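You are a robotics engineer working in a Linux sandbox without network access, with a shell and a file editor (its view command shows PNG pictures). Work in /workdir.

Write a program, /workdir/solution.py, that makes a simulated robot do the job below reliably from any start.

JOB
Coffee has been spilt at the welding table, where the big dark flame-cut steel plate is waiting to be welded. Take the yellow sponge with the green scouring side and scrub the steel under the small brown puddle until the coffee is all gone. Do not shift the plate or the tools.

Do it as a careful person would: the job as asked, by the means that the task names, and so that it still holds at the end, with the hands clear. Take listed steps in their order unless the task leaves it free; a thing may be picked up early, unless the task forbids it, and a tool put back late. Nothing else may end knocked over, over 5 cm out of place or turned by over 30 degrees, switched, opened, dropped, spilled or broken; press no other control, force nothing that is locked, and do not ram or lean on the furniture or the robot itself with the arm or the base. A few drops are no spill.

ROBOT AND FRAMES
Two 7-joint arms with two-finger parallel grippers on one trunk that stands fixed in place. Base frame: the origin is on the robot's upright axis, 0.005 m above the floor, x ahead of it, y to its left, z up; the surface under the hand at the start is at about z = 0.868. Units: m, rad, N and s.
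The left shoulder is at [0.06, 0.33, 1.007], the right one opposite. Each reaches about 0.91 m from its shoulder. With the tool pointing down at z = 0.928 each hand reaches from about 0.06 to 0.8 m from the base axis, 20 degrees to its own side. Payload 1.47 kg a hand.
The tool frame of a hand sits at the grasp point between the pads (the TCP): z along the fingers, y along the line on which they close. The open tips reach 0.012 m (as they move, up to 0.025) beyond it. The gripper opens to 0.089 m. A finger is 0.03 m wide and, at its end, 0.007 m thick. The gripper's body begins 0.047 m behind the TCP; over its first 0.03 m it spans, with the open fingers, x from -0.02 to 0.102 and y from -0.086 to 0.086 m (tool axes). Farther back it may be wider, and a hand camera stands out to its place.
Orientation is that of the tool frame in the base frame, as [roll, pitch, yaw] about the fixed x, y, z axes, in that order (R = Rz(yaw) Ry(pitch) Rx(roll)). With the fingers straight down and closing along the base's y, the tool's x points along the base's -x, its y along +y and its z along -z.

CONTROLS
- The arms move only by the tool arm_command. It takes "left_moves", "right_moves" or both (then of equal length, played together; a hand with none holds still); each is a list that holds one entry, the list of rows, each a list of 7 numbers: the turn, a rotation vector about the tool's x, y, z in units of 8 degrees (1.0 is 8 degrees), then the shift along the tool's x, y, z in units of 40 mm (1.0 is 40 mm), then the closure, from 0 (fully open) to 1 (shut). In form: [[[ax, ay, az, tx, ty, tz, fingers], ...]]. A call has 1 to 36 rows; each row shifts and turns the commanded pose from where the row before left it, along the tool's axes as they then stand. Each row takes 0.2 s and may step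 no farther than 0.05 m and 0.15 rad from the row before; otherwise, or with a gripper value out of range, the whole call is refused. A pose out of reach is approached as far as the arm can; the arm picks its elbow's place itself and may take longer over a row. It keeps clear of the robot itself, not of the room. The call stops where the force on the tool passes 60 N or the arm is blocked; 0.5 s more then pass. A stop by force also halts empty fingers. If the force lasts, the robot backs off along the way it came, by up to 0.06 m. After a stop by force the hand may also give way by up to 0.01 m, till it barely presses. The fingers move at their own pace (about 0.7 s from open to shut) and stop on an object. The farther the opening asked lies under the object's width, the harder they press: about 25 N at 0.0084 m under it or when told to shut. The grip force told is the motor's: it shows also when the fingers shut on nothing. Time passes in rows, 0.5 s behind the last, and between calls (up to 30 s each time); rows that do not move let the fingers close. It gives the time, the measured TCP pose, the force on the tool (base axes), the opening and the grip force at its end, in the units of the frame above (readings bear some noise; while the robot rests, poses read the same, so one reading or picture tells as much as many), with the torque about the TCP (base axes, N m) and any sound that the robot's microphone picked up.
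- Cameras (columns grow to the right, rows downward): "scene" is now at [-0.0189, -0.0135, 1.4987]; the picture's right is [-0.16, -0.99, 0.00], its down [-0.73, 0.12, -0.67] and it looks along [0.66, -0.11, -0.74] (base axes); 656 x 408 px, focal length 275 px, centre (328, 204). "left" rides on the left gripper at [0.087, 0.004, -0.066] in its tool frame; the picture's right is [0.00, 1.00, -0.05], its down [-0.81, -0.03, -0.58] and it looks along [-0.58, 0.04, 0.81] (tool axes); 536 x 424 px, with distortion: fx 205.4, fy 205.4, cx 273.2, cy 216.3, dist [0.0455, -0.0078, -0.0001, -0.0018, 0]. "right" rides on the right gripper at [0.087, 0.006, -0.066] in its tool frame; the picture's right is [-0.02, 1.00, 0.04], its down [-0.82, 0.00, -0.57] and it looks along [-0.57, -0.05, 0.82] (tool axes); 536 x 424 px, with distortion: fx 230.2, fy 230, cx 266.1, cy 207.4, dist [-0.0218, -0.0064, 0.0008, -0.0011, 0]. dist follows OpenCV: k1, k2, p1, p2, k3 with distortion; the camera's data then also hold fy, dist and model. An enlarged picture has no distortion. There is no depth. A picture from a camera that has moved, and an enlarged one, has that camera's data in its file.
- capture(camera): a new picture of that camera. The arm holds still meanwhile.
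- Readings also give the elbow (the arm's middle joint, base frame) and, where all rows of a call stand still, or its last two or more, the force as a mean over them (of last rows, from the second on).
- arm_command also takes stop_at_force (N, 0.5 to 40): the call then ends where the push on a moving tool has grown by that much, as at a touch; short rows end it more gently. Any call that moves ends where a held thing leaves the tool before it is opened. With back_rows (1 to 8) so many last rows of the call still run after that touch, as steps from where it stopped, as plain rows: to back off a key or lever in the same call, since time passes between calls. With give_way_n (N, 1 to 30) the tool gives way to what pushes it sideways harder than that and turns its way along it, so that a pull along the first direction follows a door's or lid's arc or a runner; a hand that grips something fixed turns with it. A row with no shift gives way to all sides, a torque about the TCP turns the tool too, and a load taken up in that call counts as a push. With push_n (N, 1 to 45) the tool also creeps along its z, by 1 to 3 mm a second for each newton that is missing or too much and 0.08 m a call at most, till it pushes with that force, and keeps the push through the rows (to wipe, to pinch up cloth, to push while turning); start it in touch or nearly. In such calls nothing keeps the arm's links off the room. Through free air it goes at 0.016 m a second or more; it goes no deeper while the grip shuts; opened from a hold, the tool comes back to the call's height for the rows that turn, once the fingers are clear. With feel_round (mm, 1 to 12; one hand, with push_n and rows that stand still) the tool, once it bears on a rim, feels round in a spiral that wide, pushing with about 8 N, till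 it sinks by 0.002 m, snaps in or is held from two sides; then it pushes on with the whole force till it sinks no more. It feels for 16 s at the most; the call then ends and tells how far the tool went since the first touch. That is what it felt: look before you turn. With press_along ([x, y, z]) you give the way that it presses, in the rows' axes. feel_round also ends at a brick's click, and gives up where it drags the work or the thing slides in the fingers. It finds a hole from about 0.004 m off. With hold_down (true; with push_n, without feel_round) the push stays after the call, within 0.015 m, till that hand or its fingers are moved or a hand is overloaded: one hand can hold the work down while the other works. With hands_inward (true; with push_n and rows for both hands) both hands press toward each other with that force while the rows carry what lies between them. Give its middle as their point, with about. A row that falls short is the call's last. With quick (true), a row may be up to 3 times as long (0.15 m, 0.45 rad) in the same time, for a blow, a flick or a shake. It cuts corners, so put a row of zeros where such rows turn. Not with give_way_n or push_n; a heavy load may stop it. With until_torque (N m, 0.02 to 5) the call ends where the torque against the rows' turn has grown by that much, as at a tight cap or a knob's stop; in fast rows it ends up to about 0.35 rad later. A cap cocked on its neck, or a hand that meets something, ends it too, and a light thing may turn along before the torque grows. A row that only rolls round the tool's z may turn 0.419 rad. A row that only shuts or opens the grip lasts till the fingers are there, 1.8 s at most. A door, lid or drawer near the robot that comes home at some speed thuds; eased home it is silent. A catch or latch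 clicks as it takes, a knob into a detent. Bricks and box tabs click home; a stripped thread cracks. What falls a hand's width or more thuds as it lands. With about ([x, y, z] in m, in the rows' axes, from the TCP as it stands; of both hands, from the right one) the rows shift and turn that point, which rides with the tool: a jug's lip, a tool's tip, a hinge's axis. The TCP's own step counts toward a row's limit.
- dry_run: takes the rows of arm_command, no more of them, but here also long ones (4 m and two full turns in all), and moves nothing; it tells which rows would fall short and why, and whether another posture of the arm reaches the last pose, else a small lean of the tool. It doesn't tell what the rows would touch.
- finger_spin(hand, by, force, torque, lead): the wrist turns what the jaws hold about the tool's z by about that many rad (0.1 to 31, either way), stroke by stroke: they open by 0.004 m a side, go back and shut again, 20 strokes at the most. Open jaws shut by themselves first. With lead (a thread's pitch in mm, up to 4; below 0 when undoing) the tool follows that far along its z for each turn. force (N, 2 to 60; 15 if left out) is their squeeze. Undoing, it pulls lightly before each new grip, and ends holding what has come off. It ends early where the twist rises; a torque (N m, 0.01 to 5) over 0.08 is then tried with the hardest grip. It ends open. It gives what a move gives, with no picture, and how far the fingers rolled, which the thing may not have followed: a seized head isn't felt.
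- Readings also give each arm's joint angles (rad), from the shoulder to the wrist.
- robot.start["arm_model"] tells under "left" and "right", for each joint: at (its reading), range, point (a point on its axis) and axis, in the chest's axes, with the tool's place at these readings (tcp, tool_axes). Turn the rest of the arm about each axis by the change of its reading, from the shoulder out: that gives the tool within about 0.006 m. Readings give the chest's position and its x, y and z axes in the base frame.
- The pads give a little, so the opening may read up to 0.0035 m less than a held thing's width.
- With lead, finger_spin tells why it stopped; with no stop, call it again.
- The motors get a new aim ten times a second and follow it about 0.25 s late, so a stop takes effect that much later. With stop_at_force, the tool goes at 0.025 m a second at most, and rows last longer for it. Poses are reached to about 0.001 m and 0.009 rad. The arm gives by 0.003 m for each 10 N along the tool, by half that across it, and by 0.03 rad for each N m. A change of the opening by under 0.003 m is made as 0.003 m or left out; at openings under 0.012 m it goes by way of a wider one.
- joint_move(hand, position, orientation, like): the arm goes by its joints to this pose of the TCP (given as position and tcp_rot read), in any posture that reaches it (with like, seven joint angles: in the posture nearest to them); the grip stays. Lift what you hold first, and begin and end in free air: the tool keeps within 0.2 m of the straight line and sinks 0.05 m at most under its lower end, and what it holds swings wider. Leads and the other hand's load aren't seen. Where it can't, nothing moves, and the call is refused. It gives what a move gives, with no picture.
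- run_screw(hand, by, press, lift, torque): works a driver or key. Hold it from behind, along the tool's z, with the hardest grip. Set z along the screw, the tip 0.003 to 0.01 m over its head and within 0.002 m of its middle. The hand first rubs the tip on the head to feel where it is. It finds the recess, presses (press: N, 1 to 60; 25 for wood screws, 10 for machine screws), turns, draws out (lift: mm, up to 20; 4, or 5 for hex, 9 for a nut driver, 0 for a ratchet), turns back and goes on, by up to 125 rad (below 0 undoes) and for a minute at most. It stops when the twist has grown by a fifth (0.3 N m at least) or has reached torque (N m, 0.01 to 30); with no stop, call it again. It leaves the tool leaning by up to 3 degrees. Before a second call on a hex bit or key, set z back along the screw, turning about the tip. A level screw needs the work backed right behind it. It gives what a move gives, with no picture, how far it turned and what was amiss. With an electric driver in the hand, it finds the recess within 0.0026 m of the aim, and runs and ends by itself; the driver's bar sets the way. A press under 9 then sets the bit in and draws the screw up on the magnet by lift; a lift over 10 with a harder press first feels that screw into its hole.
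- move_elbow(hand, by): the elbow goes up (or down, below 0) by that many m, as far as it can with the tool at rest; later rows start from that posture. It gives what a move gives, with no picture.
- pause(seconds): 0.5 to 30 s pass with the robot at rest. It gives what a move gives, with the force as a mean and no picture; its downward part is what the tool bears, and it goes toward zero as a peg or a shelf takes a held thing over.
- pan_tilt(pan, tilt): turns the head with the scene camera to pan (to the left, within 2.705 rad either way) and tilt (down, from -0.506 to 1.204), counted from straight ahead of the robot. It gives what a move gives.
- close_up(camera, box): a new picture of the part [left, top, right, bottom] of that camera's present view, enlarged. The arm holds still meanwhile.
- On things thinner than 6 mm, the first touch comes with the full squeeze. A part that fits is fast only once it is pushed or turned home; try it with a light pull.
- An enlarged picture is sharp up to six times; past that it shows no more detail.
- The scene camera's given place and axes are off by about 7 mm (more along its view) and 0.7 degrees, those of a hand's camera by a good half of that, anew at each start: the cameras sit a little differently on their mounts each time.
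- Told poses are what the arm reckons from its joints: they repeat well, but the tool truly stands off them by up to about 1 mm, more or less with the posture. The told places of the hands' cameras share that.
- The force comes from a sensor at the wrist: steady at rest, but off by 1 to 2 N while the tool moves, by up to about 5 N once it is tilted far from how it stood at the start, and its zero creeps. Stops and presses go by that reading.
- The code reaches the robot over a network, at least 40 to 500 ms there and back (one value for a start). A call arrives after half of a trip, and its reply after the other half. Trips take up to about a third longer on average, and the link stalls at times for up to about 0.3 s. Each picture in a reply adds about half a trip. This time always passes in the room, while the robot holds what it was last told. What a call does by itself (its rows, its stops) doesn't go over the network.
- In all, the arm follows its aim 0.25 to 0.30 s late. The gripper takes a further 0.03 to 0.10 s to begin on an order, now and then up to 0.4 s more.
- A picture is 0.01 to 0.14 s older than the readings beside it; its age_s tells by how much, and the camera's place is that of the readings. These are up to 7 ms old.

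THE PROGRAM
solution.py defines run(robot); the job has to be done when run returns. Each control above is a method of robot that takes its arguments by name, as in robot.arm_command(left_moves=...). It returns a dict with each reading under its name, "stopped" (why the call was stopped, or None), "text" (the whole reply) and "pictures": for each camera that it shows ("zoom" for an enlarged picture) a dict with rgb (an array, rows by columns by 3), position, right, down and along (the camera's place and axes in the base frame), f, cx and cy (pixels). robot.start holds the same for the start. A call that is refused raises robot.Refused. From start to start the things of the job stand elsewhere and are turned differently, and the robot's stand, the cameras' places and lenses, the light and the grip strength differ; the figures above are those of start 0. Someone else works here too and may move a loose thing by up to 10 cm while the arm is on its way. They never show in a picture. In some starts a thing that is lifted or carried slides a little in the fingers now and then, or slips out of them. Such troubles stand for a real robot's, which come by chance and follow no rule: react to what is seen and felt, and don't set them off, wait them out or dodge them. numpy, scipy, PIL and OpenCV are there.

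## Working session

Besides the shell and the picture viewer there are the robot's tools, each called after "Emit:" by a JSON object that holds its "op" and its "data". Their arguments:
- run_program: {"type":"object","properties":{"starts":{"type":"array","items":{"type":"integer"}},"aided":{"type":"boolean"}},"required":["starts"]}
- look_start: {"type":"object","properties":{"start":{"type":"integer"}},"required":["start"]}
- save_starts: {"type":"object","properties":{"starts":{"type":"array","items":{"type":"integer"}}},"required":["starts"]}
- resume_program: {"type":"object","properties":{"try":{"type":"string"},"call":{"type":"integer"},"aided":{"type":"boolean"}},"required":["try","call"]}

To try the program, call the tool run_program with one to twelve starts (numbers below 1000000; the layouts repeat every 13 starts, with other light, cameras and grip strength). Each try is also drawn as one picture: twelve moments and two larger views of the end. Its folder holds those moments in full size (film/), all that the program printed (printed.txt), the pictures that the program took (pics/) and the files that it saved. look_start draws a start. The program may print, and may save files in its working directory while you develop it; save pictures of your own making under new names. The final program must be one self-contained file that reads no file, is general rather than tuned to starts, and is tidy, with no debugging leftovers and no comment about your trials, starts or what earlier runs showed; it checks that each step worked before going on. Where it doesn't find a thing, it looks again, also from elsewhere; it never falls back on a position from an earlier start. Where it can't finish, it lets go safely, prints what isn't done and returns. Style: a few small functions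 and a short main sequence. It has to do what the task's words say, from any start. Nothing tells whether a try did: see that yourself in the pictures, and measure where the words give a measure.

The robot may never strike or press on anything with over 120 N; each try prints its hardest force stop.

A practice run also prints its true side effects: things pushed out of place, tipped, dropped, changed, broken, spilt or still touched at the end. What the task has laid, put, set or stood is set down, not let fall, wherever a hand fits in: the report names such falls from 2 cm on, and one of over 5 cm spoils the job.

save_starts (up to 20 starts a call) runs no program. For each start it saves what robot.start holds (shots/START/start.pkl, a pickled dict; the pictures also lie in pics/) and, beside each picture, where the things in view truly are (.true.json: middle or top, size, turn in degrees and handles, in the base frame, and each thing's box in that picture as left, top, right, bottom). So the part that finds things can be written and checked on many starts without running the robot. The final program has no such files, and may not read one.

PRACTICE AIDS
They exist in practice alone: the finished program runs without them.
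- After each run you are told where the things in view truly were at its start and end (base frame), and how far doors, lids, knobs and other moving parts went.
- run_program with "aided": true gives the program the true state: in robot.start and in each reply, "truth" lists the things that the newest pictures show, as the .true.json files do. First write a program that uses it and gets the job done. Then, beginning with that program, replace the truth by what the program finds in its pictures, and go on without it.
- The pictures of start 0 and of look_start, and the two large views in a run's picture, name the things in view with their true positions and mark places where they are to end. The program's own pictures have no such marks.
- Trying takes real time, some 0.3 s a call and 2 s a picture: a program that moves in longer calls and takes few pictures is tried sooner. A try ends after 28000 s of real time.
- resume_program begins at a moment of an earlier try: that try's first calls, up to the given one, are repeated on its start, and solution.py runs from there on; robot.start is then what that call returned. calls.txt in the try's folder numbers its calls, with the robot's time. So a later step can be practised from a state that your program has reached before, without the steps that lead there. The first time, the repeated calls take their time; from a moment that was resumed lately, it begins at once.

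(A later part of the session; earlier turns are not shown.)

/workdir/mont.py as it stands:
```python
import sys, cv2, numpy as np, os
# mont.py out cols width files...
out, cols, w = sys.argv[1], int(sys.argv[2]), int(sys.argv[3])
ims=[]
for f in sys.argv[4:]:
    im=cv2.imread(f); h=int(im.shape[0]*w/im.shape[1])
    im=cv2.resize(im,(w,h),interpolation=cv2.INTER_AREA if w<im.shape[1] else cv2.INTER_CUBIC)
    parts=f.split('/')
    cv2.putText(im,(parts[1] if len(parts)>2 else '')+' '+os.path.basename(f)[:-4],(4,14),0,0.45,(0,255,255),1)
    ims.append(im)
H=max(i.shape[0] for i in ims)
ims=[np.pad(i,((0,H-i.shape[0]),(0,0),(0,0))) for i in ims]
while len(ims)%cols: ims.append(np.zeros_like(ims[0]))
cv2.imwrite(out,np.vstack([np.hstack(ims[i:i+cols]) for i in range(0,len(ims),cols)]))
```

Emit:
{"op": "run_program", "data": {"starts": [1,2,3,4,5,6,7,8,9,10,11,12], "aided": true}}

```text
start 1: the program ran to its end; ended at 51 s after 27 calls; force stops 0; side effects: none; picture: runs/006_start1/film.png
truly, at the start (base frame, m): sponge middle [0.748, 0.253, 0.949]; large washer middle [0.559, 0.444, 0.935], turned -139.0 degrees; tape measure middle [0.629, 0.523, 0.965], turned 170.0 degrees; pliers jaw middle [0.655, -0.247, 0.937], turned to 0.0 degrees (shut 0.0, open 28.0); long pliers middle [0.668, -0.253, 0.938], turned -101.0 degrees
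truly, at the end (base frame, m): sponge middle [0.748, 0.253, 0.949]; marker cap middle [0.723, 0.384, 0.941], turned -118.0 degrees; marker pen middle [0.746, 0.428, 0.94], turned -118.0 degrees; large washer middle [0.559, 0.444, 0.935], turned -139.0 degrees; tape measure middle [0.629, 0.523, 0.965], turned 170.0 degrees; flame-cut crank plate middle [0.886, -0.132, 0.946], turned 175.0 degrees
truly, parts that move: pliers jaw turns from 0 (shut) to 28 (open) degrees: 0 at the start, 0 to 0 on the way, 0 at the end; welding gun trigger slides from 0 (shut) to 6 (open) mm: -0 at the start, -0 to -0 on the way, -0 at the end
swing right 6.4 [ 0.5515 -0.2358  1.3298] [ 0.44  -0.382 -0.182  1.766 -0.131  0.906  0.087] [ 0.0081 -0.3651  1.2979]
swing left 12.7 [0.5515 0.4231 1.3313] [ 0.082 -0.386 -0.192  1.765 -0.148  0.904  0.098] [-9.0000e-04  3.4490e-01  1.2979e+00]
[[0.748, 0.253, 0.949]]
swing left 17.8 [0.335  0.7479 1.3295] [-0.33  -0.431 -0.459  1.747 -0.367  0.956  0.23 ] [-0.0231  0.3262  1.2929]
swing right 19.4 [ 0.5294 -0.159   1.3301] [ 0.541 -0.38  -0.136  1.766 -0.112  0.906  0.073] [ 0.012  -0.3669  1.298 ]
[[0.748, 0.253, 0.949]]
swing right 24.9 [ 0.4708 -0.617   1.3292] [ 0.056 -0.433 -0.464  1.752 -0.372  0.948  0.241] [-0.019  -0.3581  1.2932]
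swing left 29.8 [0.5318 0.1589 1.3268] [ 0.318 -0.374  0.026  1.775  0.003  0.89  -0.003] [0.0041 0.3472 1.299 ]
[[0.748, 0.253, 0.949]]
swing left 35.0 [0.5515 0.4237 1.3304] [ 0.096 -0.386 -0.208  1.766 -0.14   0.906  0.087] [-1.200e-03  3.469e-01  1.298e+00]
swing right 38.3 [ 0.5516 -0.2366  1.3283] [ 0.433 -0.386 -0.173  1.773 -0.152  0.901  0.099] [ 0.0069 -0.364   1.298 ]
puddle right 45.7 [ 0.8443 -0.2314  1.0819] [ 0.276  0.661 -0.239  1.119  0.234  0.656 -0.12 ] [ 0.2751 -0.2819  1.2068]
elbow right 46.9 [ 0.8442 -0.2314  1.0817] [ 0.276  0.661 -0.239  1.119  0.234  0.656 -0.12 ] [ 0.2751 -0.2819  1.2068]
None
sponge right 50.1 [0.7109 0.2219 1.0847] [ 0.749  0.908 -0.099  0.794  0.112  0.545 -0.042] [ 0.2559 -0.1549  1.146 ]
[[0.748, 0.253, 0.949]]

start 2: the program ran to its end; ended at 52 s after 27 calls; force stops 0; side effects: none; picture: runs/006_start2/film.png
truly, at the start (base frame, m): sponge middle [0.353, 0.669, 0.991]; pliers jaw middle [0.594, 0.359, 0.979], turned to 0.0 degrees (shut 0.0, open 28.0); long pliers middle [0.609, 0.361, 0.979], turned -68.0 degrees
truly, at the end (base frame, m): sponge middle [0.353, 0.669, 0.991]; large washer middle [0.07, 0.816, 0.976], turned 90.0 degrees; marker cap middle [0.185, 0.922, 0.982], turned -91.0 degrees; marker pen middle [0.187, 0.974, 0.982], turned -91.0 degrees; pliers jaw middle [0.594, 0.359, 0.979], turned to 0.0 degrees (shut 0.0, open 28.0); long pliers middle [0.609, 0.361, 0.979], turned -68.0 degrees
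truly, parts that move: pliers jaw turns from 0 (shut) to 28 (open) degrees: 0 at the start, 0 to 0 on the way, 0 at the end; vice jaw slides from 0 (shut) to 86 (open) mm: 32.3 at the start, 32.3 to 32.3 on the way, 32.3 at the end
swing left 6.7 [0.3632 0.7274 1.3302] [-0.543 -0.394 -0.271  1.765 -0.201  0.915  0.127] [-0.0041  0.308   1.297 ]
swing right 13.4 [ 0.5296 -0.1584  1.3309] [ 0.326 -0.377  0.019  1.768  0.012  0.897 -0.01 ] [ 0.004  -0.348   1.2991]
[[0.353, 0.669, 0.991]]
swing left 18.7 [-0.0132  0.8225  1.3304] [-0.981 -0.464 -0.497  1.765 -0.443  0.956  0.288] [-0.011   0.2691  1.29  ]
swing right 20.4 [ 0.5297 -0.1584  1.3298] [ 0.328 -0.375  0.016  1.768  0.019  0.902 -0.012] [ 0.004  -0.348   1.2991]
[[0.353, 0.669, 0.991]]
swing right 24.5 [ 0.5556 -0.2713  1.3293] [ 0.208 -0.379 -0.065  1.768 -0.049  0.904  0.035] [ 0.0022 -0.3459  1.2988]
swing left 29.4 [0.5578 0.3903 1.3329] [-0.173 -0.368  0.037  1.752  0.03   0.908 -0.012] [0.0052 0.318  1.299 ]
[[0.353, 0.669, 0.991]]
swing left 35.7 [0.3645 0.7276 1.331 ] [-0.548 -0.393 -0.265  1.765 -0.202  0.908  0.127] [-0.0029  0.308   1.2972]
swing right 38.2 [ 0.5304 -0.1592  1.3288] [ 0.312 -0.377  0.028  1.775  0.012  0.894 -0.009] [ 0.003  -0.347   1.2991]
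puddle left 47.5 [0.775  0.5362 1.1239] [-0.271  0.524 -0.016  1.134  0.014  0.869 -0.009] [0.2449 0.3821 1.2349]
elbow left 48.7 [0.775  0.5362 1.1235] [-0.271  0.524 -0.016  1.134  0.014  0.869 -0.009] [0.245  0.382  1.2339]
None
sponge left 51.8 [0.3266 0.6382 1.1267] [-0.552 -0.562 -0.227  2.222 -0.173  1.077  0.14 ] [-0.0428  0.2809  1.2822]
[[0.353, 0.669, 0.991]]

start 3: the program ran to its end; ended at 55 s after 27 calls; force stops 0; side effects: none; picture: runs/006_start3/film.png
truly, at the start (base frame, m): sponge middle [0.445, 0.106, 0.899]; pliers jaw middle [0.414, -0.064, 0.888], turned to -0.0 degrees (shut 0.0, open 28.0); long pliers middle [0.425, -0.073, 0.889], turned -113.0 degrees; draw bolt middle [0.327, -0.382, 0.895], turned 104.0 degrees; calculator middle [0.637, -0.316, 0.934], turned 150.0 degrees; flame-cut crank plate middle [0.659, 0.025, 0.897], turned 175.0 degrees; draw bolt nut middle [0.242, -0.417, 0.895], turned 132.0 degrees; shop rag middle [0.488, -0.447, 0.897], its own corners [[0.495, -0.471, 0.884], [0.414, -0.511, 0.885], [0.496, -0.434, 0.904], [0.542, -0.362, 0.934]], 44% lying open
truly, at the end (base frame, m): sponge middle [0.445, 0.106, 0.899]; pliers jaw middle [0.414, -0.064, 0.888], turned to -0.0 degrees (shut 0.0, open 28.0); long pliers middle [0.425, -0.073, 0.889], turned -113.0 degrees; flame-cut crank plate middle [0.659, 0.025, 0.897], turned 175.0 degrees
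truly, parts that move: pliers jaw turns from 0 (shut) to 28 (open) degrees: -0 at the start, -0 to -0 on the way, -0 at the end; vice jaw slides from 0 (shut) to 78 (open) mm: 29.3 at the start, 29.3 to 29.3 on the way, 29.3 at the end; welding gun trigger slides from 0 (shut) to 6 (open) mm: -0 at the start, -0 to -0 on the way, -0 at the end
swing right 7.3 [ 0.5495 -0.4326  1.3292] [-0.021 -0.38  -0.136  1.77  -0.089  0.901  0.056] [-1.0000e-03 -3.3600e-01  1.2978e+00]
swing left 13.3 [0.5487 0.2268 1.3305] [ 0.531 -0.391 -0.232  1.765 -0.169  0.913  0.11 ] [0.011  0.3733 1.297 ]
[[0.445, 0.106, 0.899]]
swing left 19.3 [0.474  0.6094 1.3308] [ 0.143 -0.456 -0.501  1.752 -0.433  0.963  0.279] [-0.0231  0.3671  1.2904]
swing right 21.9 [ 0.5313 -0.1583  1.3287] [ 0.271 -0.374  0.061  1.77   0.024  0.895 -0.012] [ 0.0029 -0.3419  1.299 ]
[[0.445, 0.106, 0.899]]
swing right 30.0 [ 0.3274 -0.7547  1.3288] [-0.403 -0.419 -0.424  1.754 -0.333  0.941  0.211] [-0.018  -0.3202  1.294 ]
swing left 33.4 [0.5292 0.1576 1.3302] [ 0.628 -0.386 -0.197  1.765 -0.154  0.911  0.103] [0.0159 0.3749 1.2979]
[[0.445, 0.106, 0.899]]
swing left 38.8 [0.5497 0.2271 1.3296] [ 0.55  -0.393 -0.244  1.77  -0.187  0.906  0.117] [0.011  0.3749 1.2969]
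swing right 42.3 [ 0.5498 -0.4335  1.3305] [-0.03  -0.377 -0.126  1.761 -0.105  0.908  0.075] [ 1.0000e-03 -3.3480e-01  1.2989e+00]
puddle right 50.6 [ 0.6207 -0.0796  1.029 ] [ 0.304  0.171  0.126  1.798 -0.035  0.771  0.019] [ 0.1551 -0.2931  1.287 ]
elbow right 52.2 [ 0.6208 -0.08    1.0295] [ 0.304  0.171  0.124  1.796 -0.033  0.771  0.017] [ 0.1551 -0.294   1.2869]
None
sponge right 54.4 [0.4187 0.0754 1.0356] [ 0.499 -0.079  0.34   2.068  0.033  0.745 -0.021] [ 0.0751 -0.3021  1.303 ]
[[0.445, 0.106, 0.899]]

start 4: the program ran to its end; ended at 56 s after 27 calls; force stops 0; side effects: none; picture: runs/006_start4/film.png
truly, at the start (base frame, m): sponge middle [0.64, -0.281, 0.974]; pliers jaw middle [0.428, -0.539, 0.962], turned to 0.0 degrees (shut 0.0, open 28.0); long pliers middle [0.435, -0.553, 0.963], turned -139.0 degrees
truly, at the end (base frame, m): sponge middle [0.64, -0.281, 0.974]; pliers jaw middle [0.428, -0.539, 0.962], turned to 0.0 degrees (shut 0.0, open 28.0); long pliers middle [0.435, -0.553, 0.963], turned -139.0 degrees; flame-cut crank plate middle [0.729, -0.587, 0.972], turned 137.0 degrees; large washer middle [0.79, 0.037, 0.959], turned 111.0 degrees
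truly, parts that move: pliers jaw turns from 0 (shut) to 28 (open) degrees: 0 at the start, 0 to 0 on the way, 0 at the end
swing left 5.9 [0.5291 0.1592 1.33  ] [ 0.099 -0.389  0.178  1.772  0.141  0.902 -0.094] [-0.004   0.3271  1.2982]
swing right 13.0 [ 0.5264 -0.5102  1.3292] [ 0.068 -0.401 -0.312  1.765 -0.236  0.918  0.157] [-0.0069 -0.351   1.296 ]
[[0.64, -0.281, 0.974]]
swing left 18.6 [0.5138 0.5387 1.3313] [-0.271 -0.379 -0.117  1.761 -0.082  0.909  0.051] [8.000e-04 3.200e-01 1.299e+00]
swing right 22.7 [ 0.5305 -0.1592  1.3278] [ 0.435 -0.379 -0.059  1.775 -0.054  0.897  0.028] [ 0.0071 -0.358   1.2989]
[[0.64, -0.281, 0.974]]
swing right 31.0 [ 0.2538 -0.7884  1.3288] [-0.344 -0.485 -0.552  1.758 -0.496  0.983  0.319] [-0.0409 -0.323   1.2871]
swing left 34.4 [0.5317 0.1578 1.3287] [ 0.108 -0.377  0.178  1.765  0.113  0.902 -0.073] [-1.1000e-03  3.2710e-01  1.2981e+00]
[[0.64, -0.281, 0.974]]
swing left 39.2 [0.5296 0.1588 1.3294] [ 0.115 -0.386  0.168  1.773  0.131  0.897 -0.087] [-0.0031  0.3289  1.2979]
swing right 42.5 [ 0.5263 -0.5116  1.3294] [ 0.066 -0.398 -0.311  1.761 -0.244  0.922  0.159] [-0.006  -0.3501  1.2959]
puddle right 50.4 [ 0.5856 -0.6383  1.1077] [-0.033  0.161 -0.548  1.609  0.113  0.997 -0.07 ] [ 0.1499 -0.36    1.2889]
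elbow right 51.6 [ 0.5856 -0.6384  1.1077] [-0.033  0.161 -0.548  1.609  0.113  0.997 -0.07 ] [ 0.1499 -0.36    1.2889]
None
sponge right 55.0 [ 0.6002 -0.2866  1.1099] [ 0.284 -0.099 -0.194  1.883 -0.026  0.951  0.016] [ 0.0839 -0.3331  1.3041]
[[0.64, -0.281, 0.974]]

start 5: the program ran to its end; ended at 44 s after 27 calls; force stops 0; side effects: none; picture: runs/006_start5/film.png
truly, at the start (base frame, m): sponge middle [0.487, -0.818, 0.965]; pliers jaw middle [0.037, -0.68, 0.954], turned to 0.0 degrees (shut 0.0, open 28.0); long pliers middle [0.03, -0.693, 0.954], turned 165.0 degrees; flame-cut crank plate middle [0.144, -0.915, 0.963], turned 91.0 degrees
truly, at the end (base frame, m): sponge middle [0.487, -0.818, 0.965]; large washer middle [0.633, -0.548, 0.951], turned 108.0 degrees; marker pen middle [0.729, -0.609, 0.957], turned 81.0 degrees; steel wire brush middle [0.397, -1.12, 0.968], turned 179.0 degrees; flame-cut crank plate middle [0.144, -0.915, 0.963], turned 91.0 degrees; marker cap middle [0.738, -0.558, 0.957], turned 81.0 degrees; tape measure middle [0.807, -0.569, 0.994], turned -92.0 degrees
truly, parts that move: pliers jaw turns from 0 (shut) to 28 (open) degrees: 0 at the start, 0 to 0 on the way, 0 at the end
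swing right 4.6 [ 0.1535 -0.8211  1.3298] [-0.974 -0.398 -0.291  1.765 -0.227  0.916  0.148] [ 0.01   -0.2831  1.2969]
swing left 10.6 [0.5299 0.1591 1.3297] [ 0.25  -0.377  0.07   1.766  0.063  0.904 -0.044] [0.0021 0.3411 1.2989]
[[0.487, -0.818, 0.965]]
swing left 13.6 [0.5298 0.1589 1.3294] [ 0.244 -0.382  0.077  1.777  0.051  0.89  -0.03 ] [-1.0000e-04  3.4100e-01  1.2979e+00]
swing right 16.9 [ 0.4761 -0.6047  1.3303] [-0.559 -0.38  -0.016  1.772 -0.021  0.902  0.012] [ 0.009  -0.2989  1.2989]
[[0.487, -0.818, 0.965]]
swing right 23.6 [-0.1002 -0.8048  1.3274] [-1.227 -0.436 -0.466  1.758 -0.377  0.946  0.246] [ 0.01   -0.2621  1.2921]
swing left 25.2 [0.5295 0.158  1.3309] [ 0.248 -0.375  0.075  1.761  0.054  0.908 -0.04 ] [0.002  0.3411 1.299 ]
[[0.487, -0.818, 0.965]]
swing right 29.9 [ 0.1521 -0.8219  1.3295] [-0.96  -0.4   -0.3    1.766 -0.246  0.915  0.161] [ 0.0079 -0.283   1.2961]
swing left 31.5 [0.5295 0.1588 1.3295] [ 0.25  -0.38   0.07   1.775  0.065  0.895 -0.042] [9.0000e-04 3.4100e-01 1.2979e+00]
puddle right 40.0 [ 0.0774 -0.8813  1.0976] [-0.981 -0.068 -0.541  1.868 -0.047  0.937  0.028] [ 0.052  -0.3661  1.3019]
elbow right 40.9 [ 0.0774 -0.8813  1.0974] [-0.981 -0.068 -0.541  1.869 -0.047  0.937  0.028] [ 0.052  -0.3661  1.3019]
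None
sponge right 44.3 [ 0.46   -0.7894  1.1018] [-0.641  0.136 -0.232  1.635  0.044  0.969 -0.031] [ 0.125  -0.3939  1.2898]
[[0.487, -0.818, 0.965]]

start 6: the program ran to its end; ended at 55 s after 27 calls; force stops 0; side effects: none; picture: runs/006_start6/film.png
truly, at the start (base frame, m): sponge middle [0.689, -0.157, 0.968]; pliers jaw middle [0.387, -0.614, 0.956], turned to -0.0 degrees (shut 0.0, open 28.0); long pliers middle [0.395, -0.627, 0.956], turned -135.0 degrees
truly, at the end (base frame, m): sponge middle [0.689, -0.157, 0.968]; large washer middle [0.721, -0.005, 0.953], turned -54.0 degrees; marker cap middle [0.834, -0.039, 0.959], turned 165.0 degrees; marker pen middle [0.884, -0.052, 0.959], turned 165.0 degrees; tape measure middle [0.858, 0.082, 0.984], turned 132.0 degrees
truly, parts that move: pliers jaw turns from 0 (shut) to 28 (open) degrees: -0 at the start, -0 to -0 on the way, -0 at the end; welding gun trigger slides from 0 (shut) to 6 (open) mm: -0 at the start, -0 to -0 on the way, -0 at the end
swing right 7.0 [ 0.498  -0.571   1.3302] [-0.707 -0.382  0.143  1.768  0.122  0.904 -0.082] [ 0.0181 -0.285   1.2978]
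swing left 14.7 [0.5299 0.1589 1.3302] [ 0.702 -0.394 -0.25   1.768 -0.195  0.909  0.127] [0.018 0.382 1.297]
[[0.689, -0.157, 0.968]]
swing left 19.7 [0.5382 0.4751 1.3295] [ 0.358 -0.436 -0.45   1.758 -0.377  0.948  0.248] [-0.0082  0.38    1.293 ]
swing right 23.2 [ 0.5405 -0.183   1.328 ] [-0.302 -0.417  0.422  1.756  0.326  0.935 -0.208] [-0.0049 -0.2871  1.294 ]
[[0.689, -0.157, 0.968]]
swing right 30.3 [ 0.1923 -0.8134  1.3296] [-1.089 -0.377 -0.157  1.763 -0.106  0.906  0.07 ] [ 0.0248 -0.281   1.298 ]
swing left 33.7 [0.5301 0.1596 1.3298] [ 0.67  -0.391 -0.229  1.766 -0.178  0.909  0.113] [0.017  0.3791 1.2972]
[[0.689, -0.157, 0.968]]
swing left 38.2 [0.5305 0.1591 1.3298] [ 0.67  -0.387 -0.229  1.765 -0.178  0.909  0.115] [0.018  0.3791 1.298 ]
swing right 41.5 [ 0.4986 -0.572   1.3294] [-0.703 -0.375  0.145  1.761  0.103  0.908 -0.068] [ 0.02   -0.286   1.2991]
puddle right 50.0 [ 0.5977 -0.6832  1.1012] [-0.696  0.262  0.136  1.471 -0.044  1.007  0.028] [ 0.161  -0.405   1.2769]
elbow right 51.1 [ 0.5977 -0.6832  1.1012] [-0.696  0.262  0.136  1.471 -0.044  1.009  0.026] [ 0.161  -0.405   1.2769]
None
sponge right 54.4 [ 0.6517 -0.1668  1.1023] [-0.258  0.183  0.592  1.602 -0.145  0.991  0.094] [ 0.1602 -0.326   1.287 ]
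[[0.689, -0.157, 0.968]]

start 7: the program ran to its end; ended at 60 s after 27 calls; force stops 0; side effects: none; picture: runs/006_start7/film.png
truly, at the start (base frame, m): sponge middle [0.813, -0.098, 0.957]; pliers jaw middle [0.418, -0.558, 0.945], turned to 0.0 degrees (shut 0.0, open 28.0); long pliers middle [0.429, -0.568, 0.946], turned -122.0 degrees; draw bolt middle [0.176, -0.739, 0.953], turned -34.0 degrees; calculator middle [0.494, -0.862, 0.994], turned 116.0 degrees
truly, at the end (base frame, m): sponge middle [0.813, -0.098, 0.957]; large washer middle [0.779, 0.034, 0.943], turned 101.0 degrees; marker pen middle [0.883, 0.085, 0.949], turned 146.0 degrees; marker cap middle [0.84, 0.114, 0.949], turned 146.0 degrees; tape measure middle [0.871, 0.174, 0.973], turned 156.0 degrees; butt-welded plate middle [1.137, -0.286, 0.947], turned 143.0 degrees
truly, parts that move: pliers jaw turns from 0 (shut) to 28 (open) degrees: 0 at the start, 0 to 0 on the way, 0 at the end; welding gun trigger slides from 0 (shut) to 6 (open) mm: -0 at the start, -0 to -0 on the way, -0 at the end
swing right 6.0 [ 0.5059 -0.5549  1.33  ] [-0.651 -0.384  0.133  1.773  0.099  0.897 -0.065] [ 0.0151 -0.2869  1.2981]
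swing left 13.1 [0.5305 0.1594 1.3295] [-1.299  0.771  2.384  1.689 -1.047  1.304  0.606] [0.142  0.4909 1.244 ]
[[0.813, -0.098, 0.957]]
swing left 20.2 [0.5342 0.4918 1.3298] [-1.772  0.916  2.41   1.676 -1.241  1.47   0.663] [0.053  0.5409 1.217 ]
swing right 23.8 [ 0.5328 -0.1679  1.3301] [-0.284 -0.422  0.428  1.749  0.349  0.951 -0.23 ] [-0.007  -0.2881  1.2938]
[[0.813, -0.098, 0.957]]
swing right 32.5 [ 0.2094 -0.8063  1.3272] [-1.047 -0.389 -0.161  1.782 -0.113  0.895  0.08 ] [ 0.021  -0.2791  1.2981]
swing left 36.0 [0.5306 0.1601 1.3298] [-1.3    0.778  2.386  1.696 -1.052  1.3    0.602] [0.1421 0.493  1.242 ]
[[0.813, -0.098, 0.957]]
swing left 42.1 [0.5298 0.1581 1.3293] [-1.295  0.775  2.382  1.689 -1.045  1.304  0.602] [0.143  0.4911 1.243 ]
swing right 45.7 [ 0.5066 -0.5563  1.3279] [-0.658 -0.38   0.138  1.772  0.094  0.899 -0.061] [ 0.0169 -0.2869  1.2981]
puddle right 53.1 [ 0.6147 -0.6307  1.0899] [-0.627  0.216  0.148  1.564 -0.042  0.962  0.023] [ 0.1571 -0.3899  1.282 ]
elbow right 55.0 [ 0.6146 -0.6307  1.0893] [-0.627  0.216  0.148  1.566 -0.042  0.96   0.023] [ 0.1561 -0.3899  1.282 ]
None
sponge right 58.9 [ 0.7747 -0.1094  1.0944] [-0.024  0.569  0.478  1.211 -0.347  0.806  0.169] [ 0.258  -0.311   1.2292]
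[[0.813, -0.098, 0.957]]

start 8: the program ran to its end; ended at 56 s after 27 calls; force stops 0; side effects: none; picture: runs/006_start8/film.png
truly, at the start (base frame, m): sponge middle [0.517, 0.141, 0.946]; pliers jaw middle [0.562, -0.172, 0.935], turned to 0.0 degrees (shut 0.0, open 28.0); long pliers middle [0.572, -0.183, 0.935], turned -124.0 degrees; draw bolt middle [0.439, -0.49, 0.942], turned 154.0 degrees
truly, at the end (base frame, m): sponge middle [0.517, 0.141, 0.946]; pliers jaw middle [0.562, -0.172, 0.935], turned to 0.0 degrees (shut 0.0, open 28.0); long pliers middle [0.572, -0.183, 0.935], turned -124.0 degrees; large washer middle [0.52, 0.478, 0.932], turned 21.0 degrees; flame-cut crank plate middle [0.832, -0.019, 0.944], turned 177.0 degrees
truly, parts that move: pliers jaw turns from 0 (shut) to 28 (open) degrees: 0 at the start, 0 to 0 on the way, 0 at the end; vice jaw slides from 0 (shut) to 82 (open) mm: 30.9 at the start, 30.9 to 30.9 on the way, 30.9 at the end; welding gun trigger slides from 0 (shut) to 6 (open) mm: -0 at the start, -0 to -0 on the way, -0 at the end
swing right 7.3 [ 0.553  -0.4133  1.3294] [ 0.258 -0.398 -0.304  1.761 -0.227  0.922  0.148] [-1.100e-03 -3.620e-01  1.296e+00]
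swing left 14.1 [0.553  0.2474 1.3298] [ 0.476 -0.391 -0.223  1.768 -0.161  0.906  0.101] [0.0081 0.37   1.2971]
[[0.517, 0.141, 0.946]]
swing left 19.7 [0.4616 0.6252 1.331 ] [ 0.099 -0.456 -0.496  1.752 -0.433  0.967  0.283] [-0.0249  0.3631  1.2901]
swing right 22.3 [ 0.5302 -0.1584  1.3289] [ 0.473 -0.379 -0.084  1.773 -0.087  0.895  0.059] [ 0.0088 -0.3609  1.2987]
[[0.517, 0.141, 0.946]]
swing right 30.0 [ 0.3471 -0.7418  1.3278] [-0.155 -0.463 -0.552  1.745 -0.456  0.974  0.29 ] [-0.0339 -0.343   1.289 ]
swing left 34.1 [0.5287 0.1581 1.3286] [ 0.56  -0.384 -0.147  1.772 -0.124  0.906  0.08 ] [0.0119 0.3691 1.2981]
[[0.517, 0.141, 0.946]]
swing left 39.2 [0.5533 0.2478 1.3297] [ 0.504 -0.394 -0.246  1.772 -0.173  0.904  0.112] [0.009  0.3729 1.297 ]
swing right 42.5 [ 0.5555 -0.4137  1.3274] [ 0.223 -0.386 -0.278  1.758 -0.225  0.92   0.148] [ 1.000e-03 -3.578e-01  1.298e+00]
puddle right 50.8 [ 0.8    -0.1223  1.0788] [ 0.344  0.578 -0.103  1.216  0.091  0.674 -0.051] [ 0.254  -0.2661  1.224 ]
elbow right 52.2 [ 0.8005 -0.1229  1.0799] [ 0.342  0.578 -0.103  1.215  0.091  0.674 -0.052] [ 0.254  -0.2669  1.2239]
None
sponge right 55.0 [0.4896 0.1114 1.082 ] [ 0.674  0.161  0.14   1.66  -0.04   0.92   0.026] [ 0.1318 -0.2629  1.2879]
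[[0.517, 0.141, 0.946]]

start 9: the program ran to its end; ended at 51 s after 27 calls; force stops 0; side effects: none; picture: runs/006_start9/film.png
truly, at the start (base frame, m): sponge middle [0.811, -0.326, 0.991]; pliers jaw middle [0.316, -0.656, 0.979], turned to 0.0 degrees (shut 0.0, open 28.0); long pliers middle [0.327, -0.666, 0.979], turned -120.0 degrees; flame-cut crank plate middle [0.614, -0.705, 0.989], turned 135.0 degrees; large washer middle [0.74, -0.142, 0.976], turned 92.0 degrees
truly, at the end (base frame, m): sponge middle [0.811, -0.326, 0.991]; marker pen middle [0.875, -0.165, 0.982], turned 107.0 degrees; large washer middle [0.74, -0.142, 0.976], turned 92.0 degrees; marker cap middle [0.86, -0.115, 0.983], turned 107.0 degrees; tape measure middle [0.835, 0.045, 1.021], turned 5.0 degrees; butt-welded plate middle [1.13, -0.424, 0.981], turned 109.0 degrees; steel wire brush middle [0.961, -0.651, 0.994], turned -108.0 degrees; flame-cut crank plate middle [0.614, -0.705, 0.989], turned 135.0 degrees
truly, parts that move: pliers jaw turns from 0 (shut) to 28 (open) degrees: 0 at the start, 0 to 0 on the way, 0 at the end
swing left 6.3 [0.5297 0.1588 1.3302] [ 0.337 -0.375  0.007  1.768  0.012  0.902 -0.012] [0.004  0.3491 1.2989]
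swing right 12.2 [ 0.4683 -0.6179  1.3299] [-0.684 -0.379  0.052  1.772  0.033  0.897 -0.021] [ 0.0151 -0.2901  1.2991]
[[0.811, -0.326, 0.991]]
swing left 16.8 [0.5491 0.4228 1.3304] [ 0.058 -0.393 -0.175  1.775 -0.14   0.902  0.096] [-0.0039  0.3431  1.297 ]
swing right 20.1 [ 0.5507 -0.2362  1.3312] [-0.291 -0.41   0.34   1.765  0.264  0.918 -0.164] [-0.0041 -0.2929  1.295 ]
[[0.811, -0.326, 0.991]]
swing right 27.6 [ 0.1408 -0.8249  1.3312] [-1.058 -0.387 -0.253  1.759 -0.188  0.911  0.122] [ 0.017  -0.281   1.2969]
swing left 30.1 [0.5298 0.158  1.3292] [ 0.305 -0.377  0.035  1.772  0.012  0.897 -0.009] [0.003  0.3461 1.299 ]
[[0.811, -0.326, 0.991]]
swing left 34.8 [0.5297 0.1583 1.3303] [ 0.312 -0.374  0.026  1.765  0.03   0.904 -0.019] [0.0038 0.3473 1.299 ]
swing right 38.2 [ 0.4705 -0.6183  1.3284] [-0.681 -0.372  0.054  1.766  0.019  0.901 -0.01 ] [ 0.0169 -0.2921  1.2991]
puddle right 45.4 [ 0.5189 -0.7601  1.1242] [-0.717  0.215 -0.044  1.466  0.021  1.059 -0.016] [ 0.144  -0.4071  1.2819]
elbow right 46.6 [ 0.519  -0.7599  1.1233] [-0.717  0.213 -0.044  1.471  0.019  1.056 -0.016] [ 0.144 -0.406  1.282]
None
sponge right 50.8 [ 0.7713 -0.3275  1.1289] [-0.225  0.469  0.333  1.176 -0.192  0.995  0.091] [ 0.2358 -0.3529  1.2461]
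[[0.811, -0.326, 0.991]]

start 10: the program ran to its end; ended at 49 s after 27 calls; force stops 0; side effects: none; picture: runs/006_start10/film.png
truly, at the start (base frame, m): sponge middle [0.233, 0.057, 0.868]; pliers jaw middle [0.323, -0.258, 0.858], turned to -0.0 degrees (shut 0.0, open 28.0); long pliers middle [0.335, -0.264, 0.858], turned -103.0 degrees; large washer middle [0.275, 0.348, 0.855], turned -40.0 degrees; flame-cut crank plate middle [0.554, -0.093, 0.866], turned 179.0 degrees; marker pen middle [0.387, 0.432, 0.86], turned 177.0 degrees; marker cap middle [0.341, 0.435, 0.86], turned 177.0 degrees; calculator middle [0.557, -0.423, 0.901], turned 154.0 degrees; draw bolt middle [0.264, -0.509, 0.864], turned 21.0 degrees; steel wire brush middle [0.743, 0.154, 0.87], turned -92.0 degrees; tape measure middle [0.263, 0.49, 0.882], turned 163.0 degrees
truly, at the end (base frame, m): sponge middle [0.233, 0.057, 0.868]; pliers jaw middle [0.323, -0.258, 0.858], turned to -0.0 degrees (shut 0.0, open 28.0); long pliers middle [0.335, -0.264, 0.858], turned -103.0 degrees; large washer middle [0.275, 0.348, 0.855], turned -40.0 degrees; flame-cut crank plate middle [0.554, -0.093, 0.866], turned 179.0 degrees; vice jaw middle [0.367, 0.716, 0.952], slid to 0.0282 (shut 0.0, open 0.075)
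truly, parts that move: pliers jaw turns from 0 (shut) to 28 (open) degrees: -0 at the start, -0 to -0 on the way, -0 at the end; vice jaw slides from 0 (shut) to 75 (open) mm: 28.2 at the start, 28.2 to 28.2 on the way, 28.2 at the end; vice screw handle turns from 0 (shut) to 3600 (open) degrees: 1350 at the start, 1350 to 1350 on the way, 1350 at the end; welding gun trigger slides from 0 (shut) to 6 (open) mm: -0 at the start, -0 to -0 on the way, -0 at the end
swing left 6.4 [0.5597 0.3233 1.3304] [ 0.175 -0.379 -0.119  1.766 -0.077  0.904  0.047] [0.0021 0.3462 1.2978]
swing right 13.1 [ 0.5591 -0.3375  1.3303] [ 0.335 -0.394 -0.25   1.766 -0.188  0.913  0.122] [ 0.0021 -0.364   1.2971]
[[0.233, 0.057, 0.868]]
swing left 17.8 [0.4108 0.6822 1.3297] [-0.246 -0.429 -0.375  1.775 -0.318  0.925  0.206] [-0.02    0.33    1.2939]
swing right 20.3 [ 0.5296 -0.1579  1.3293] [ 0.529 -0.38  -0.126  1.768 -0.106  0.902  0.073] [ 0.0111 -0.3659  1.298 ]
[[0.233, 0.057, 0.868]]
swing right 26.5 [ 0.4051 -0.6945  1.3287] [-0.03  -0.459 -0.534  1.749 -0.452  0.967  0.288] [-0.0301 -0.3541  1.2901]
swing left 30.5 [0.5318 0.1585 1.3319] [ 0.326 -0.367  0.019  1.754  0.003  0.904  0.005] [0.007 0.347 1.299]
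[[0.233, 0.057, 0.868]]
swing left 35.5 [0.5605 0.3237 1.3296] [ 0.162 -0.379 -0.112  1.768 -0.068  0.899  0.042] [0.002  0.345  1.2991]
swing right 38.7 [ 0.5601 -0.3379  1.3301] [ 0.358 -0.396 -0.267  1.768 -0.204  0.908  0.133] [ 0.003  -0.3661  1.297 ]
puddle right 45.3 [ 0.5148 -0.1886  0.9989] [ 0.522 -0.264 -0.209  2.358 -0.105  0.646  0.08 ] [ 0.0421 -0.3529  1.303 ]
elbow right 46.4 [ 0.5148 -0.1887  0.9989] [ 0.522 -0.264 -0.209  2.36  -0.105  0.646  0.079] [ 0.0421 -0.3529  1.303 ]
None
sponge right 49.0 [0.2165 0.0203 1.0057] [ 1.042 -0.62   0.099  2.621  0.103  0.735 -0.079] [-0.009  -0.4379  1.2758]
[[0.233, 0.057, 0.868]]

start 11: the program ran to its end; ended at 53 s after 27 calls; force stops 0; side effects: none; picture: runs/006_start11/film.png
truly, at the start (base frame, m): sponge middle [0.9, -0.139, 0.948]; pliers jaw middle [0.453, -0.505, 0.937], turned to 0.0 degrees (shut 0.0, open 28.0); long pliers middle [0.461, -0.518, 0.937], turned -137.0 degrees
truly, at the end (base frame, m): sponge middle [0.9, -0.139, 0.948]; large washer middle [0.845, -0.017, 0.934], turned 112.0 degrees; marker pen middle [0.956, 0.001, 0.94], turned 136.0 degrees; marker cap middle [0.919, 0.036, 0.94], turned 136.0 degrees; tape measure middle [0.896, 0.109, 0.977], turned 14.0 degrees; butt-welded plate middle [1.216, -0.345, 0.938], turned 152.0 degrees
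truly, parts that move: pliers jaw turns from 0 (shut) to 28 (open) degrees: 0 at the start, 0 to 0 on the way, 0 at the end; welding gun trigger slides from 0 (shut) to 6 (open) mm: -0 at the start, -0 to -0 on the way, -0 at the end
swing right 7.2 [ 0.4979 -0.5716  1.3301] [-0.578 -0.375  0.052  1.766  0.04   0.902 -0.028] [ 0.0121 -0.2958  1.2989]
swing left 15.0 [0.5301 0.1587 1.3301] [ 0.653 -0.386 -0.216  1.763 -0.171  0.911  0.11 ] [0.0171 0.3769 1.2979]
[[0.9, -0.139, 0.948]]
swing left 19.7 [0.5393 0.4757 1.3283] [ 0.325 -0.429 -0.435  1.763 -0.344  0.934  0.229] [-0.007   0.3759  1.2929]
swing right 22.9 [ 0.5387 -0.184   1.3299] [-0.229 -0.412  0.37   1.761  0.286  0.927 -0.187] [-0.0058 -0.2949  1.2948]
[[0.9, -0.139, 0.948]]
swing right 29.6 [ 0.1918 -0.8125  1.3269] [-0.963 -0.393 -0.248  1.772 -0.175  0.909  0.113] [ 0.0119 -0.284   1.2971]
swing left 32.8 [0.5286 0.1584 1.3298] [ 0.66  -0.389 -0.218  1.765 -0.176  0.915  0.113] [0.0171 0.3781 1.2979]
[[0.9, -0.139, 0.948]]
swing left 36.9 [0.5301 0.1582 1.3298] [ 0.661 -0.389 -0.223  1.768 -0.169  0.904  0.113] [0.0171 0.3781 1.2979]
swing right 40.0 [ 0.5    -0.5734  1.329 ] [-0.586 -0.37   0.061  1.765  0.033  0.897 -0.019] [ 0.014  -0.2958  1.2992]
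puddle right 47.8 [ 0.6271 -0.6608  1.0818] [-0.564  0.307  0.042  1.461 -0.014  0.97   0.009] [ 0.179  -0.4021  1.27  ]
elbow right 48.8 [ 0.6272 -0.6609  1.0816] [-0.564  0.309  0.042  1.461 -0.014  0.97   0.009] [ 0.179  -0.4021  1.27  ]
None
sponge right 53.2 [ 0.861  -0.1488  1.0843] [ 0.054  0.782  0.305  0.972 -0.318  0.616  0.15 ] [ 0.301  -0.3009  1.1799]
[[0.9, -0.139, 0.948]]

start 12: the program ran to its end; ended at 52 s after 27 calls; force stops 0; side effects: none; picture: runs/006_start12/film.png
truly, at the start (base frame, m): sponge middle [0.344, -0.044, 0.844]; pliers jaw middle [0.38, -0.229, 0.833], turned to 0.0 degrees (shut 0.0, open 28.0); long pliers middle [0.393, -0.234, 0.834], turned -98.0 degrees; draw bolt middle [0.315, -0.502, 0.84], turned 108.0 degrees; calculator middle [0.598, -0.403, 0.876], turned 157.0 degrees; draw bolt nut middle [0.239, -0.546, 0.84], turned 156.0 degrees; shop rag middle [0.47, -0.543, 0.842], its own corners [[0.493, -0.567, 0.829], [0.409, -0.598, 0.831], [0.473, -0.524, 0.853], [0.517, -0.464, 0.878]], 44% lying open; stock catalog middle [0.655, -0.429, 0.849], turned 178.0 degrees; flame-cut crank plate middle [0.579, -0.079, 0.842], turned -178.0 degrees
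truly, at the end (base frame, m): sponge middle [0.344, -0.044, 0.844]; pliers jaw middle [0.38, -0.229, 0.833], turned to 0.0 degrees (shut 0.0, open 28.0); long pliers middle [0.393, -0.234, 0.834], turned -98.0 degrees; flame-cut crank plate middle [0.579, -0.079, 0.842], turned -178.0 degrees; calculator middle [0.598, -0.403, 0.876], turned 157.0 degrees; draw bolt middle [0.315, -0.502, 0.84], turned 108.0 degrees
truly, parts that move: pliers jaw turns from 0 (shut) to 28 (open) degrees: 0 at the start, 0 to 0 on the way, 0 at the end; vice jaw slides from 0 (shut) to 74 (open) mm: 27.8 at the start, 27.8 to 27.8 on the way, 27.8 at the end; vice screw handle turns from 0 (shut) to 3600 (open) degrees: 1350 at the start, 1350 to 1350 on the way, 1350 at the end; welding gun trigger slides from 0 (shut) to 6 (open) mm: -0 at the start, -0 to -0 on the way, -0 at the end
swing left 7.7 [0.5514 0.427  1.3304] [-0.089 -0.374 -0.079  1.761 -0.051  0.904  0.033] [0.0022 0.329  1.299 ]
swing right 14.2 [ 0.5508 -0.2332  1.3301] [ 0.393 -0.382 -0.141  1.768 -0.112  0.901  0.073] [ 0.007  -0.3602  1.298 ]
[[0.344, -0.044, 0.844]]
swing left 19.8 [0.3327 0.7488 1.3303] [-0.485 -0.414 -0.358  1.765 -0.286  0.923  0.187] [-0.0131  0.3121  1.2949]
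swing right 21.5 [ 0.5295 -0.1584  1.3307] [ 0.461 -0.379 -0.079  1.766 -0.065  0.901  0.045] [ 0.0093 -0.36    1.299 ]
[[0.344, -0.044, 0.844]]
swing right 27.3 [ 0.4737 -0.6151  1.329 ] [ 0.    -0.415 -0.424  1.749 -0.33   0.942  0.208] [-0.0139 -0.352   1.2941]
swing left 32.5 [0.5292 0.1573 1.3293] [ 0.166 -0.38   0.138  1.768  0.089  0.906 -0.058] [-8.0000e-04  3.3300e-01  1.2981e+00]
[[0.344, -0.044, 0.844]]
swing left 38.0 [0.5516 0.4265 1.3285] [-0.089 -0.377 -0.079  1.772 -0.04   0.894  0.024] [1.200e-03 3.289e-01 1.299e+00]
swing right 41.4 [ 0.5507 -0.2337  1.3306] [ 0.387 -0.384 -0.136  1.772 -0.112  0.897  0.073] [ 0.006 -0.36   1.298]
puddle right 48.3 [ 0.5432 -0.1794  0.9734] [ 0.421 -0.127 -0.117  2.309 -0.028  0.56   0.019] [ 0.0761 -0.3298  1.3039]
elbow right 49.6 [ 0.5431 -0.1795  0.9741] [ 0.421 -0.129 -0.117  2.309 -0.028  0.56   0.019] [ 0.0751 -0.3301  1.3041]
None
sponge right 51.9 [ 0.3158 -0.0728  0.9815] [ 0.745 -0.679  0.037  2.73   0.056  0.691 -0.042] [-0.0471 -0.4261  1.2681]
[[0.344, -0.044, 0.844]]
```

```bash
cd /workdir; ls runs/006_start1/pics/*.png | xargs -n1 basename | tr '\n' ' '; F=""; for s in 1 2 5 12; do L=($(ls runs/006_start$s/pics/*.png)); F="$F ${L[3]} ${L[4]} ${L[5]} ${L[12]}"; done; python3 mont.py /tmp/a.png 4 400 $F
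```

```text
000_left.png 000_right.png 000_scene.png 005_left.png 006_right.png 008_scene.png 011_left.png 013_right.png 015_scene.png 019_left.png 020_right.png 022_scene.png 029_right.png 032_right.png 033_right.png 
```

View /tmp/a.png

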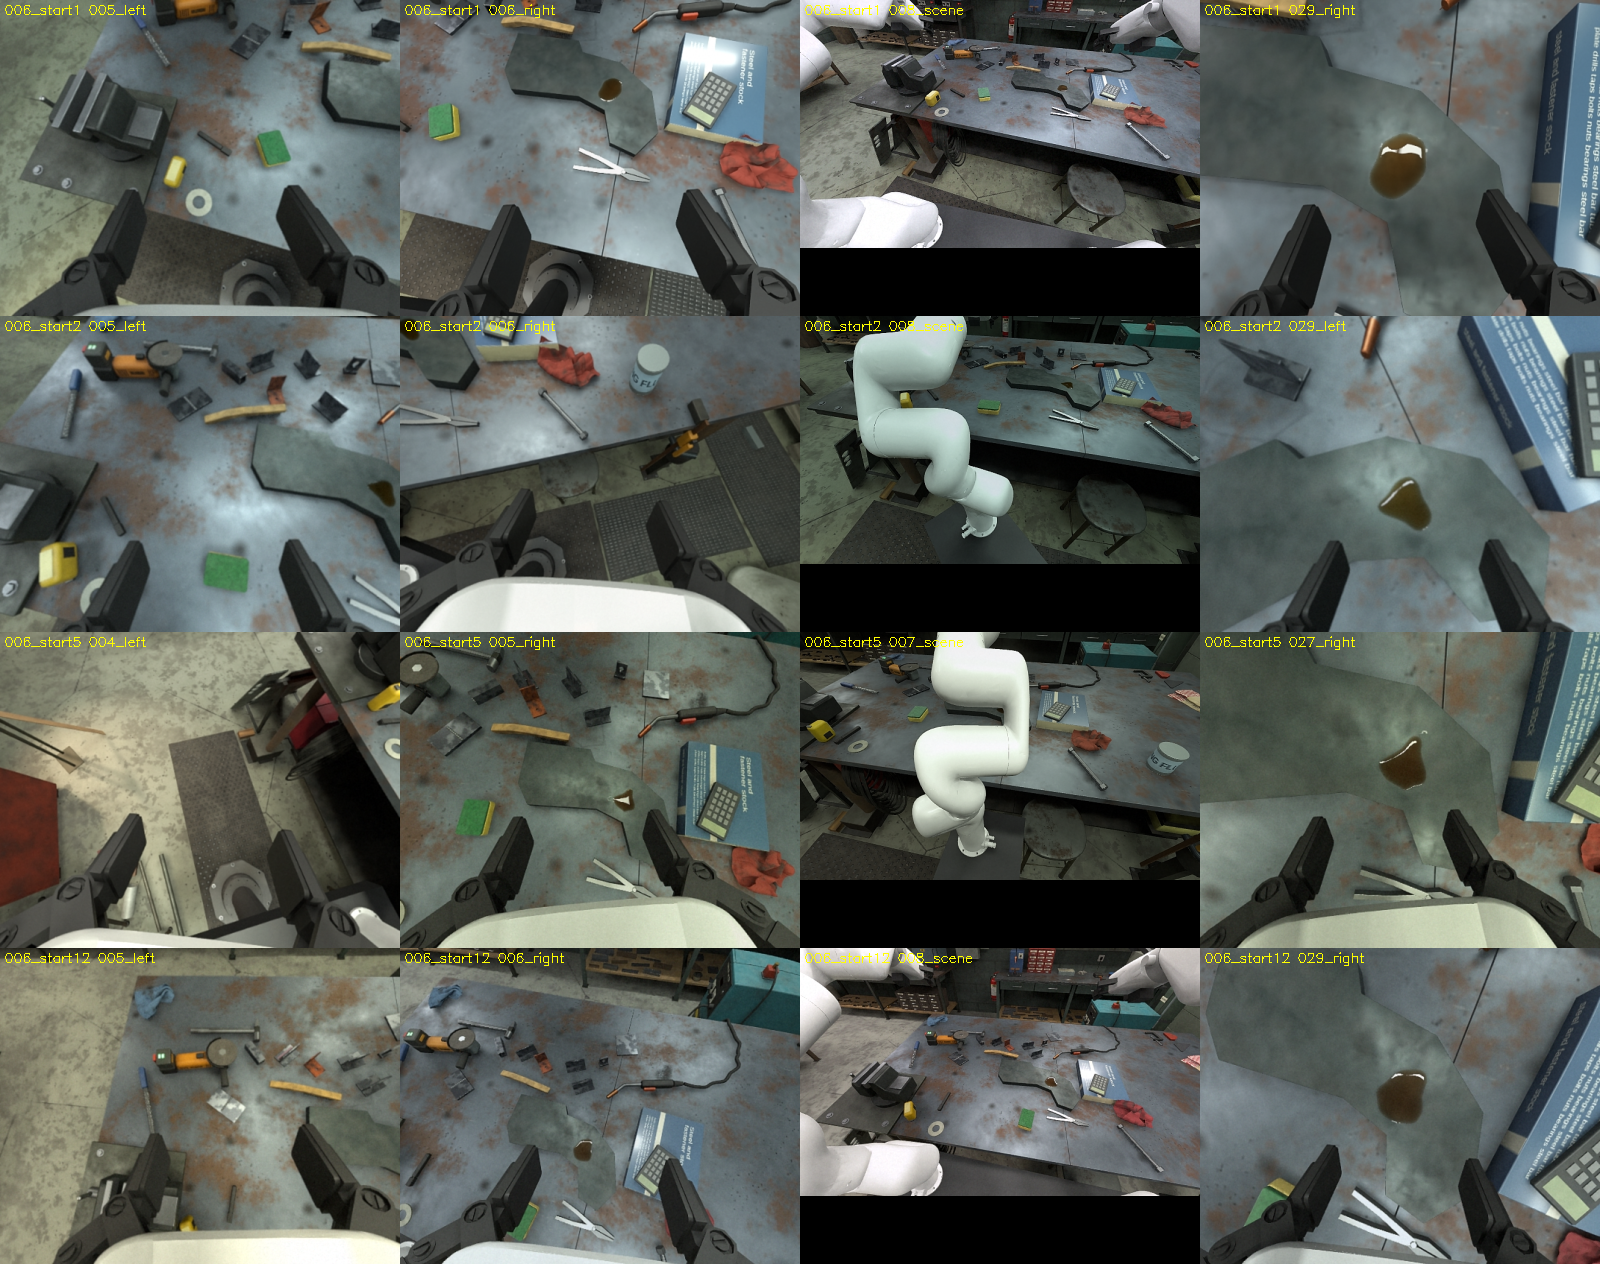

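Emit:
{"op": "save_starts", "data": {"starts": [20,21,22,23,24,25,26,27,28,29,30,31,32,33,34,35,36,37,38,39]}}

```text
shots/20: start.pkl, pics/000_scene.true.json, pics/000_right.true.json, pics/000_left.true.json
shots/21: start.pkl, pics/000_scene.true.json, pics/000_right.true.json, pics/000_left.true.json
shots/22: start.pkl, pics/000_scene.true.json, pics/000_right.true.json, pics/000_left.true.json
shots/23: start.pkl, pics/000_scene.true.json, pics/000_right.true.json, pics/000_left.true.json
shots/24: start.pkl, pics/000_scene.true.json, pics/000_right.true.json, pics/000_left.true.json
shots/25: start.pkl, pics/000_scene.true.json, pics/000_right.true.json, pics/000_left.true.json
shots/26: start.pkl, pics/000_scene.true.json, pics/000_right.true.json, pics/000_left.true.json
shots/27: start.pkl, pics/000_scene.true.json, pics/000_right.true.json, pics/000_left.true.json
shots/28: start.pkl, pics/000_scene.true.json, pics/000_right.true.json, pics/000_left.true.json
shots/29: start.pkl, pics/000_scene.true.json, pics/000_right.true.json, pics/000_left.true.json
shots/30: start.pkl, pics/000_scene.true.json, pics/000_right.true.json, pics/000_left.true.json
shots/31: start.pkl, pics/000_scene.true.json, pics/000_right.true.json, pics/000_left.true.json
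shots/32: start.pkl, pics/000_scene.true.json, pics/000_right.true.json, pics/000_left.true.json
shots/33: start.pkl, pics/000_scene.true.json, pics/000_right.true.json, pics/000_left.true.json
shots/34: start.pkl, pics/000_scene.true.json, pics/000_right.true.json, pics/000_left.true.json
shots/35: start.pkl, pics/000_scene.true.json, pics/000_right.true.json, pics/000_left.true.json
shots/36: start.pkl, pics/000_scene.true.json, pics/000_right.true.json, pics/000_left.true.json
shots/37: start.pkl, pics/000_scene.true.json, pics/000_right.true.json, pics/000_left.true.json
shots/38: start.pkl, pics/000_scene.true.json, pics/000_right.true.json, pics/000_left.true.json
shots/39: start.pkl, pics/000_scene.true.json, pics/000_right.true.json, pics/000_left.true.json
```

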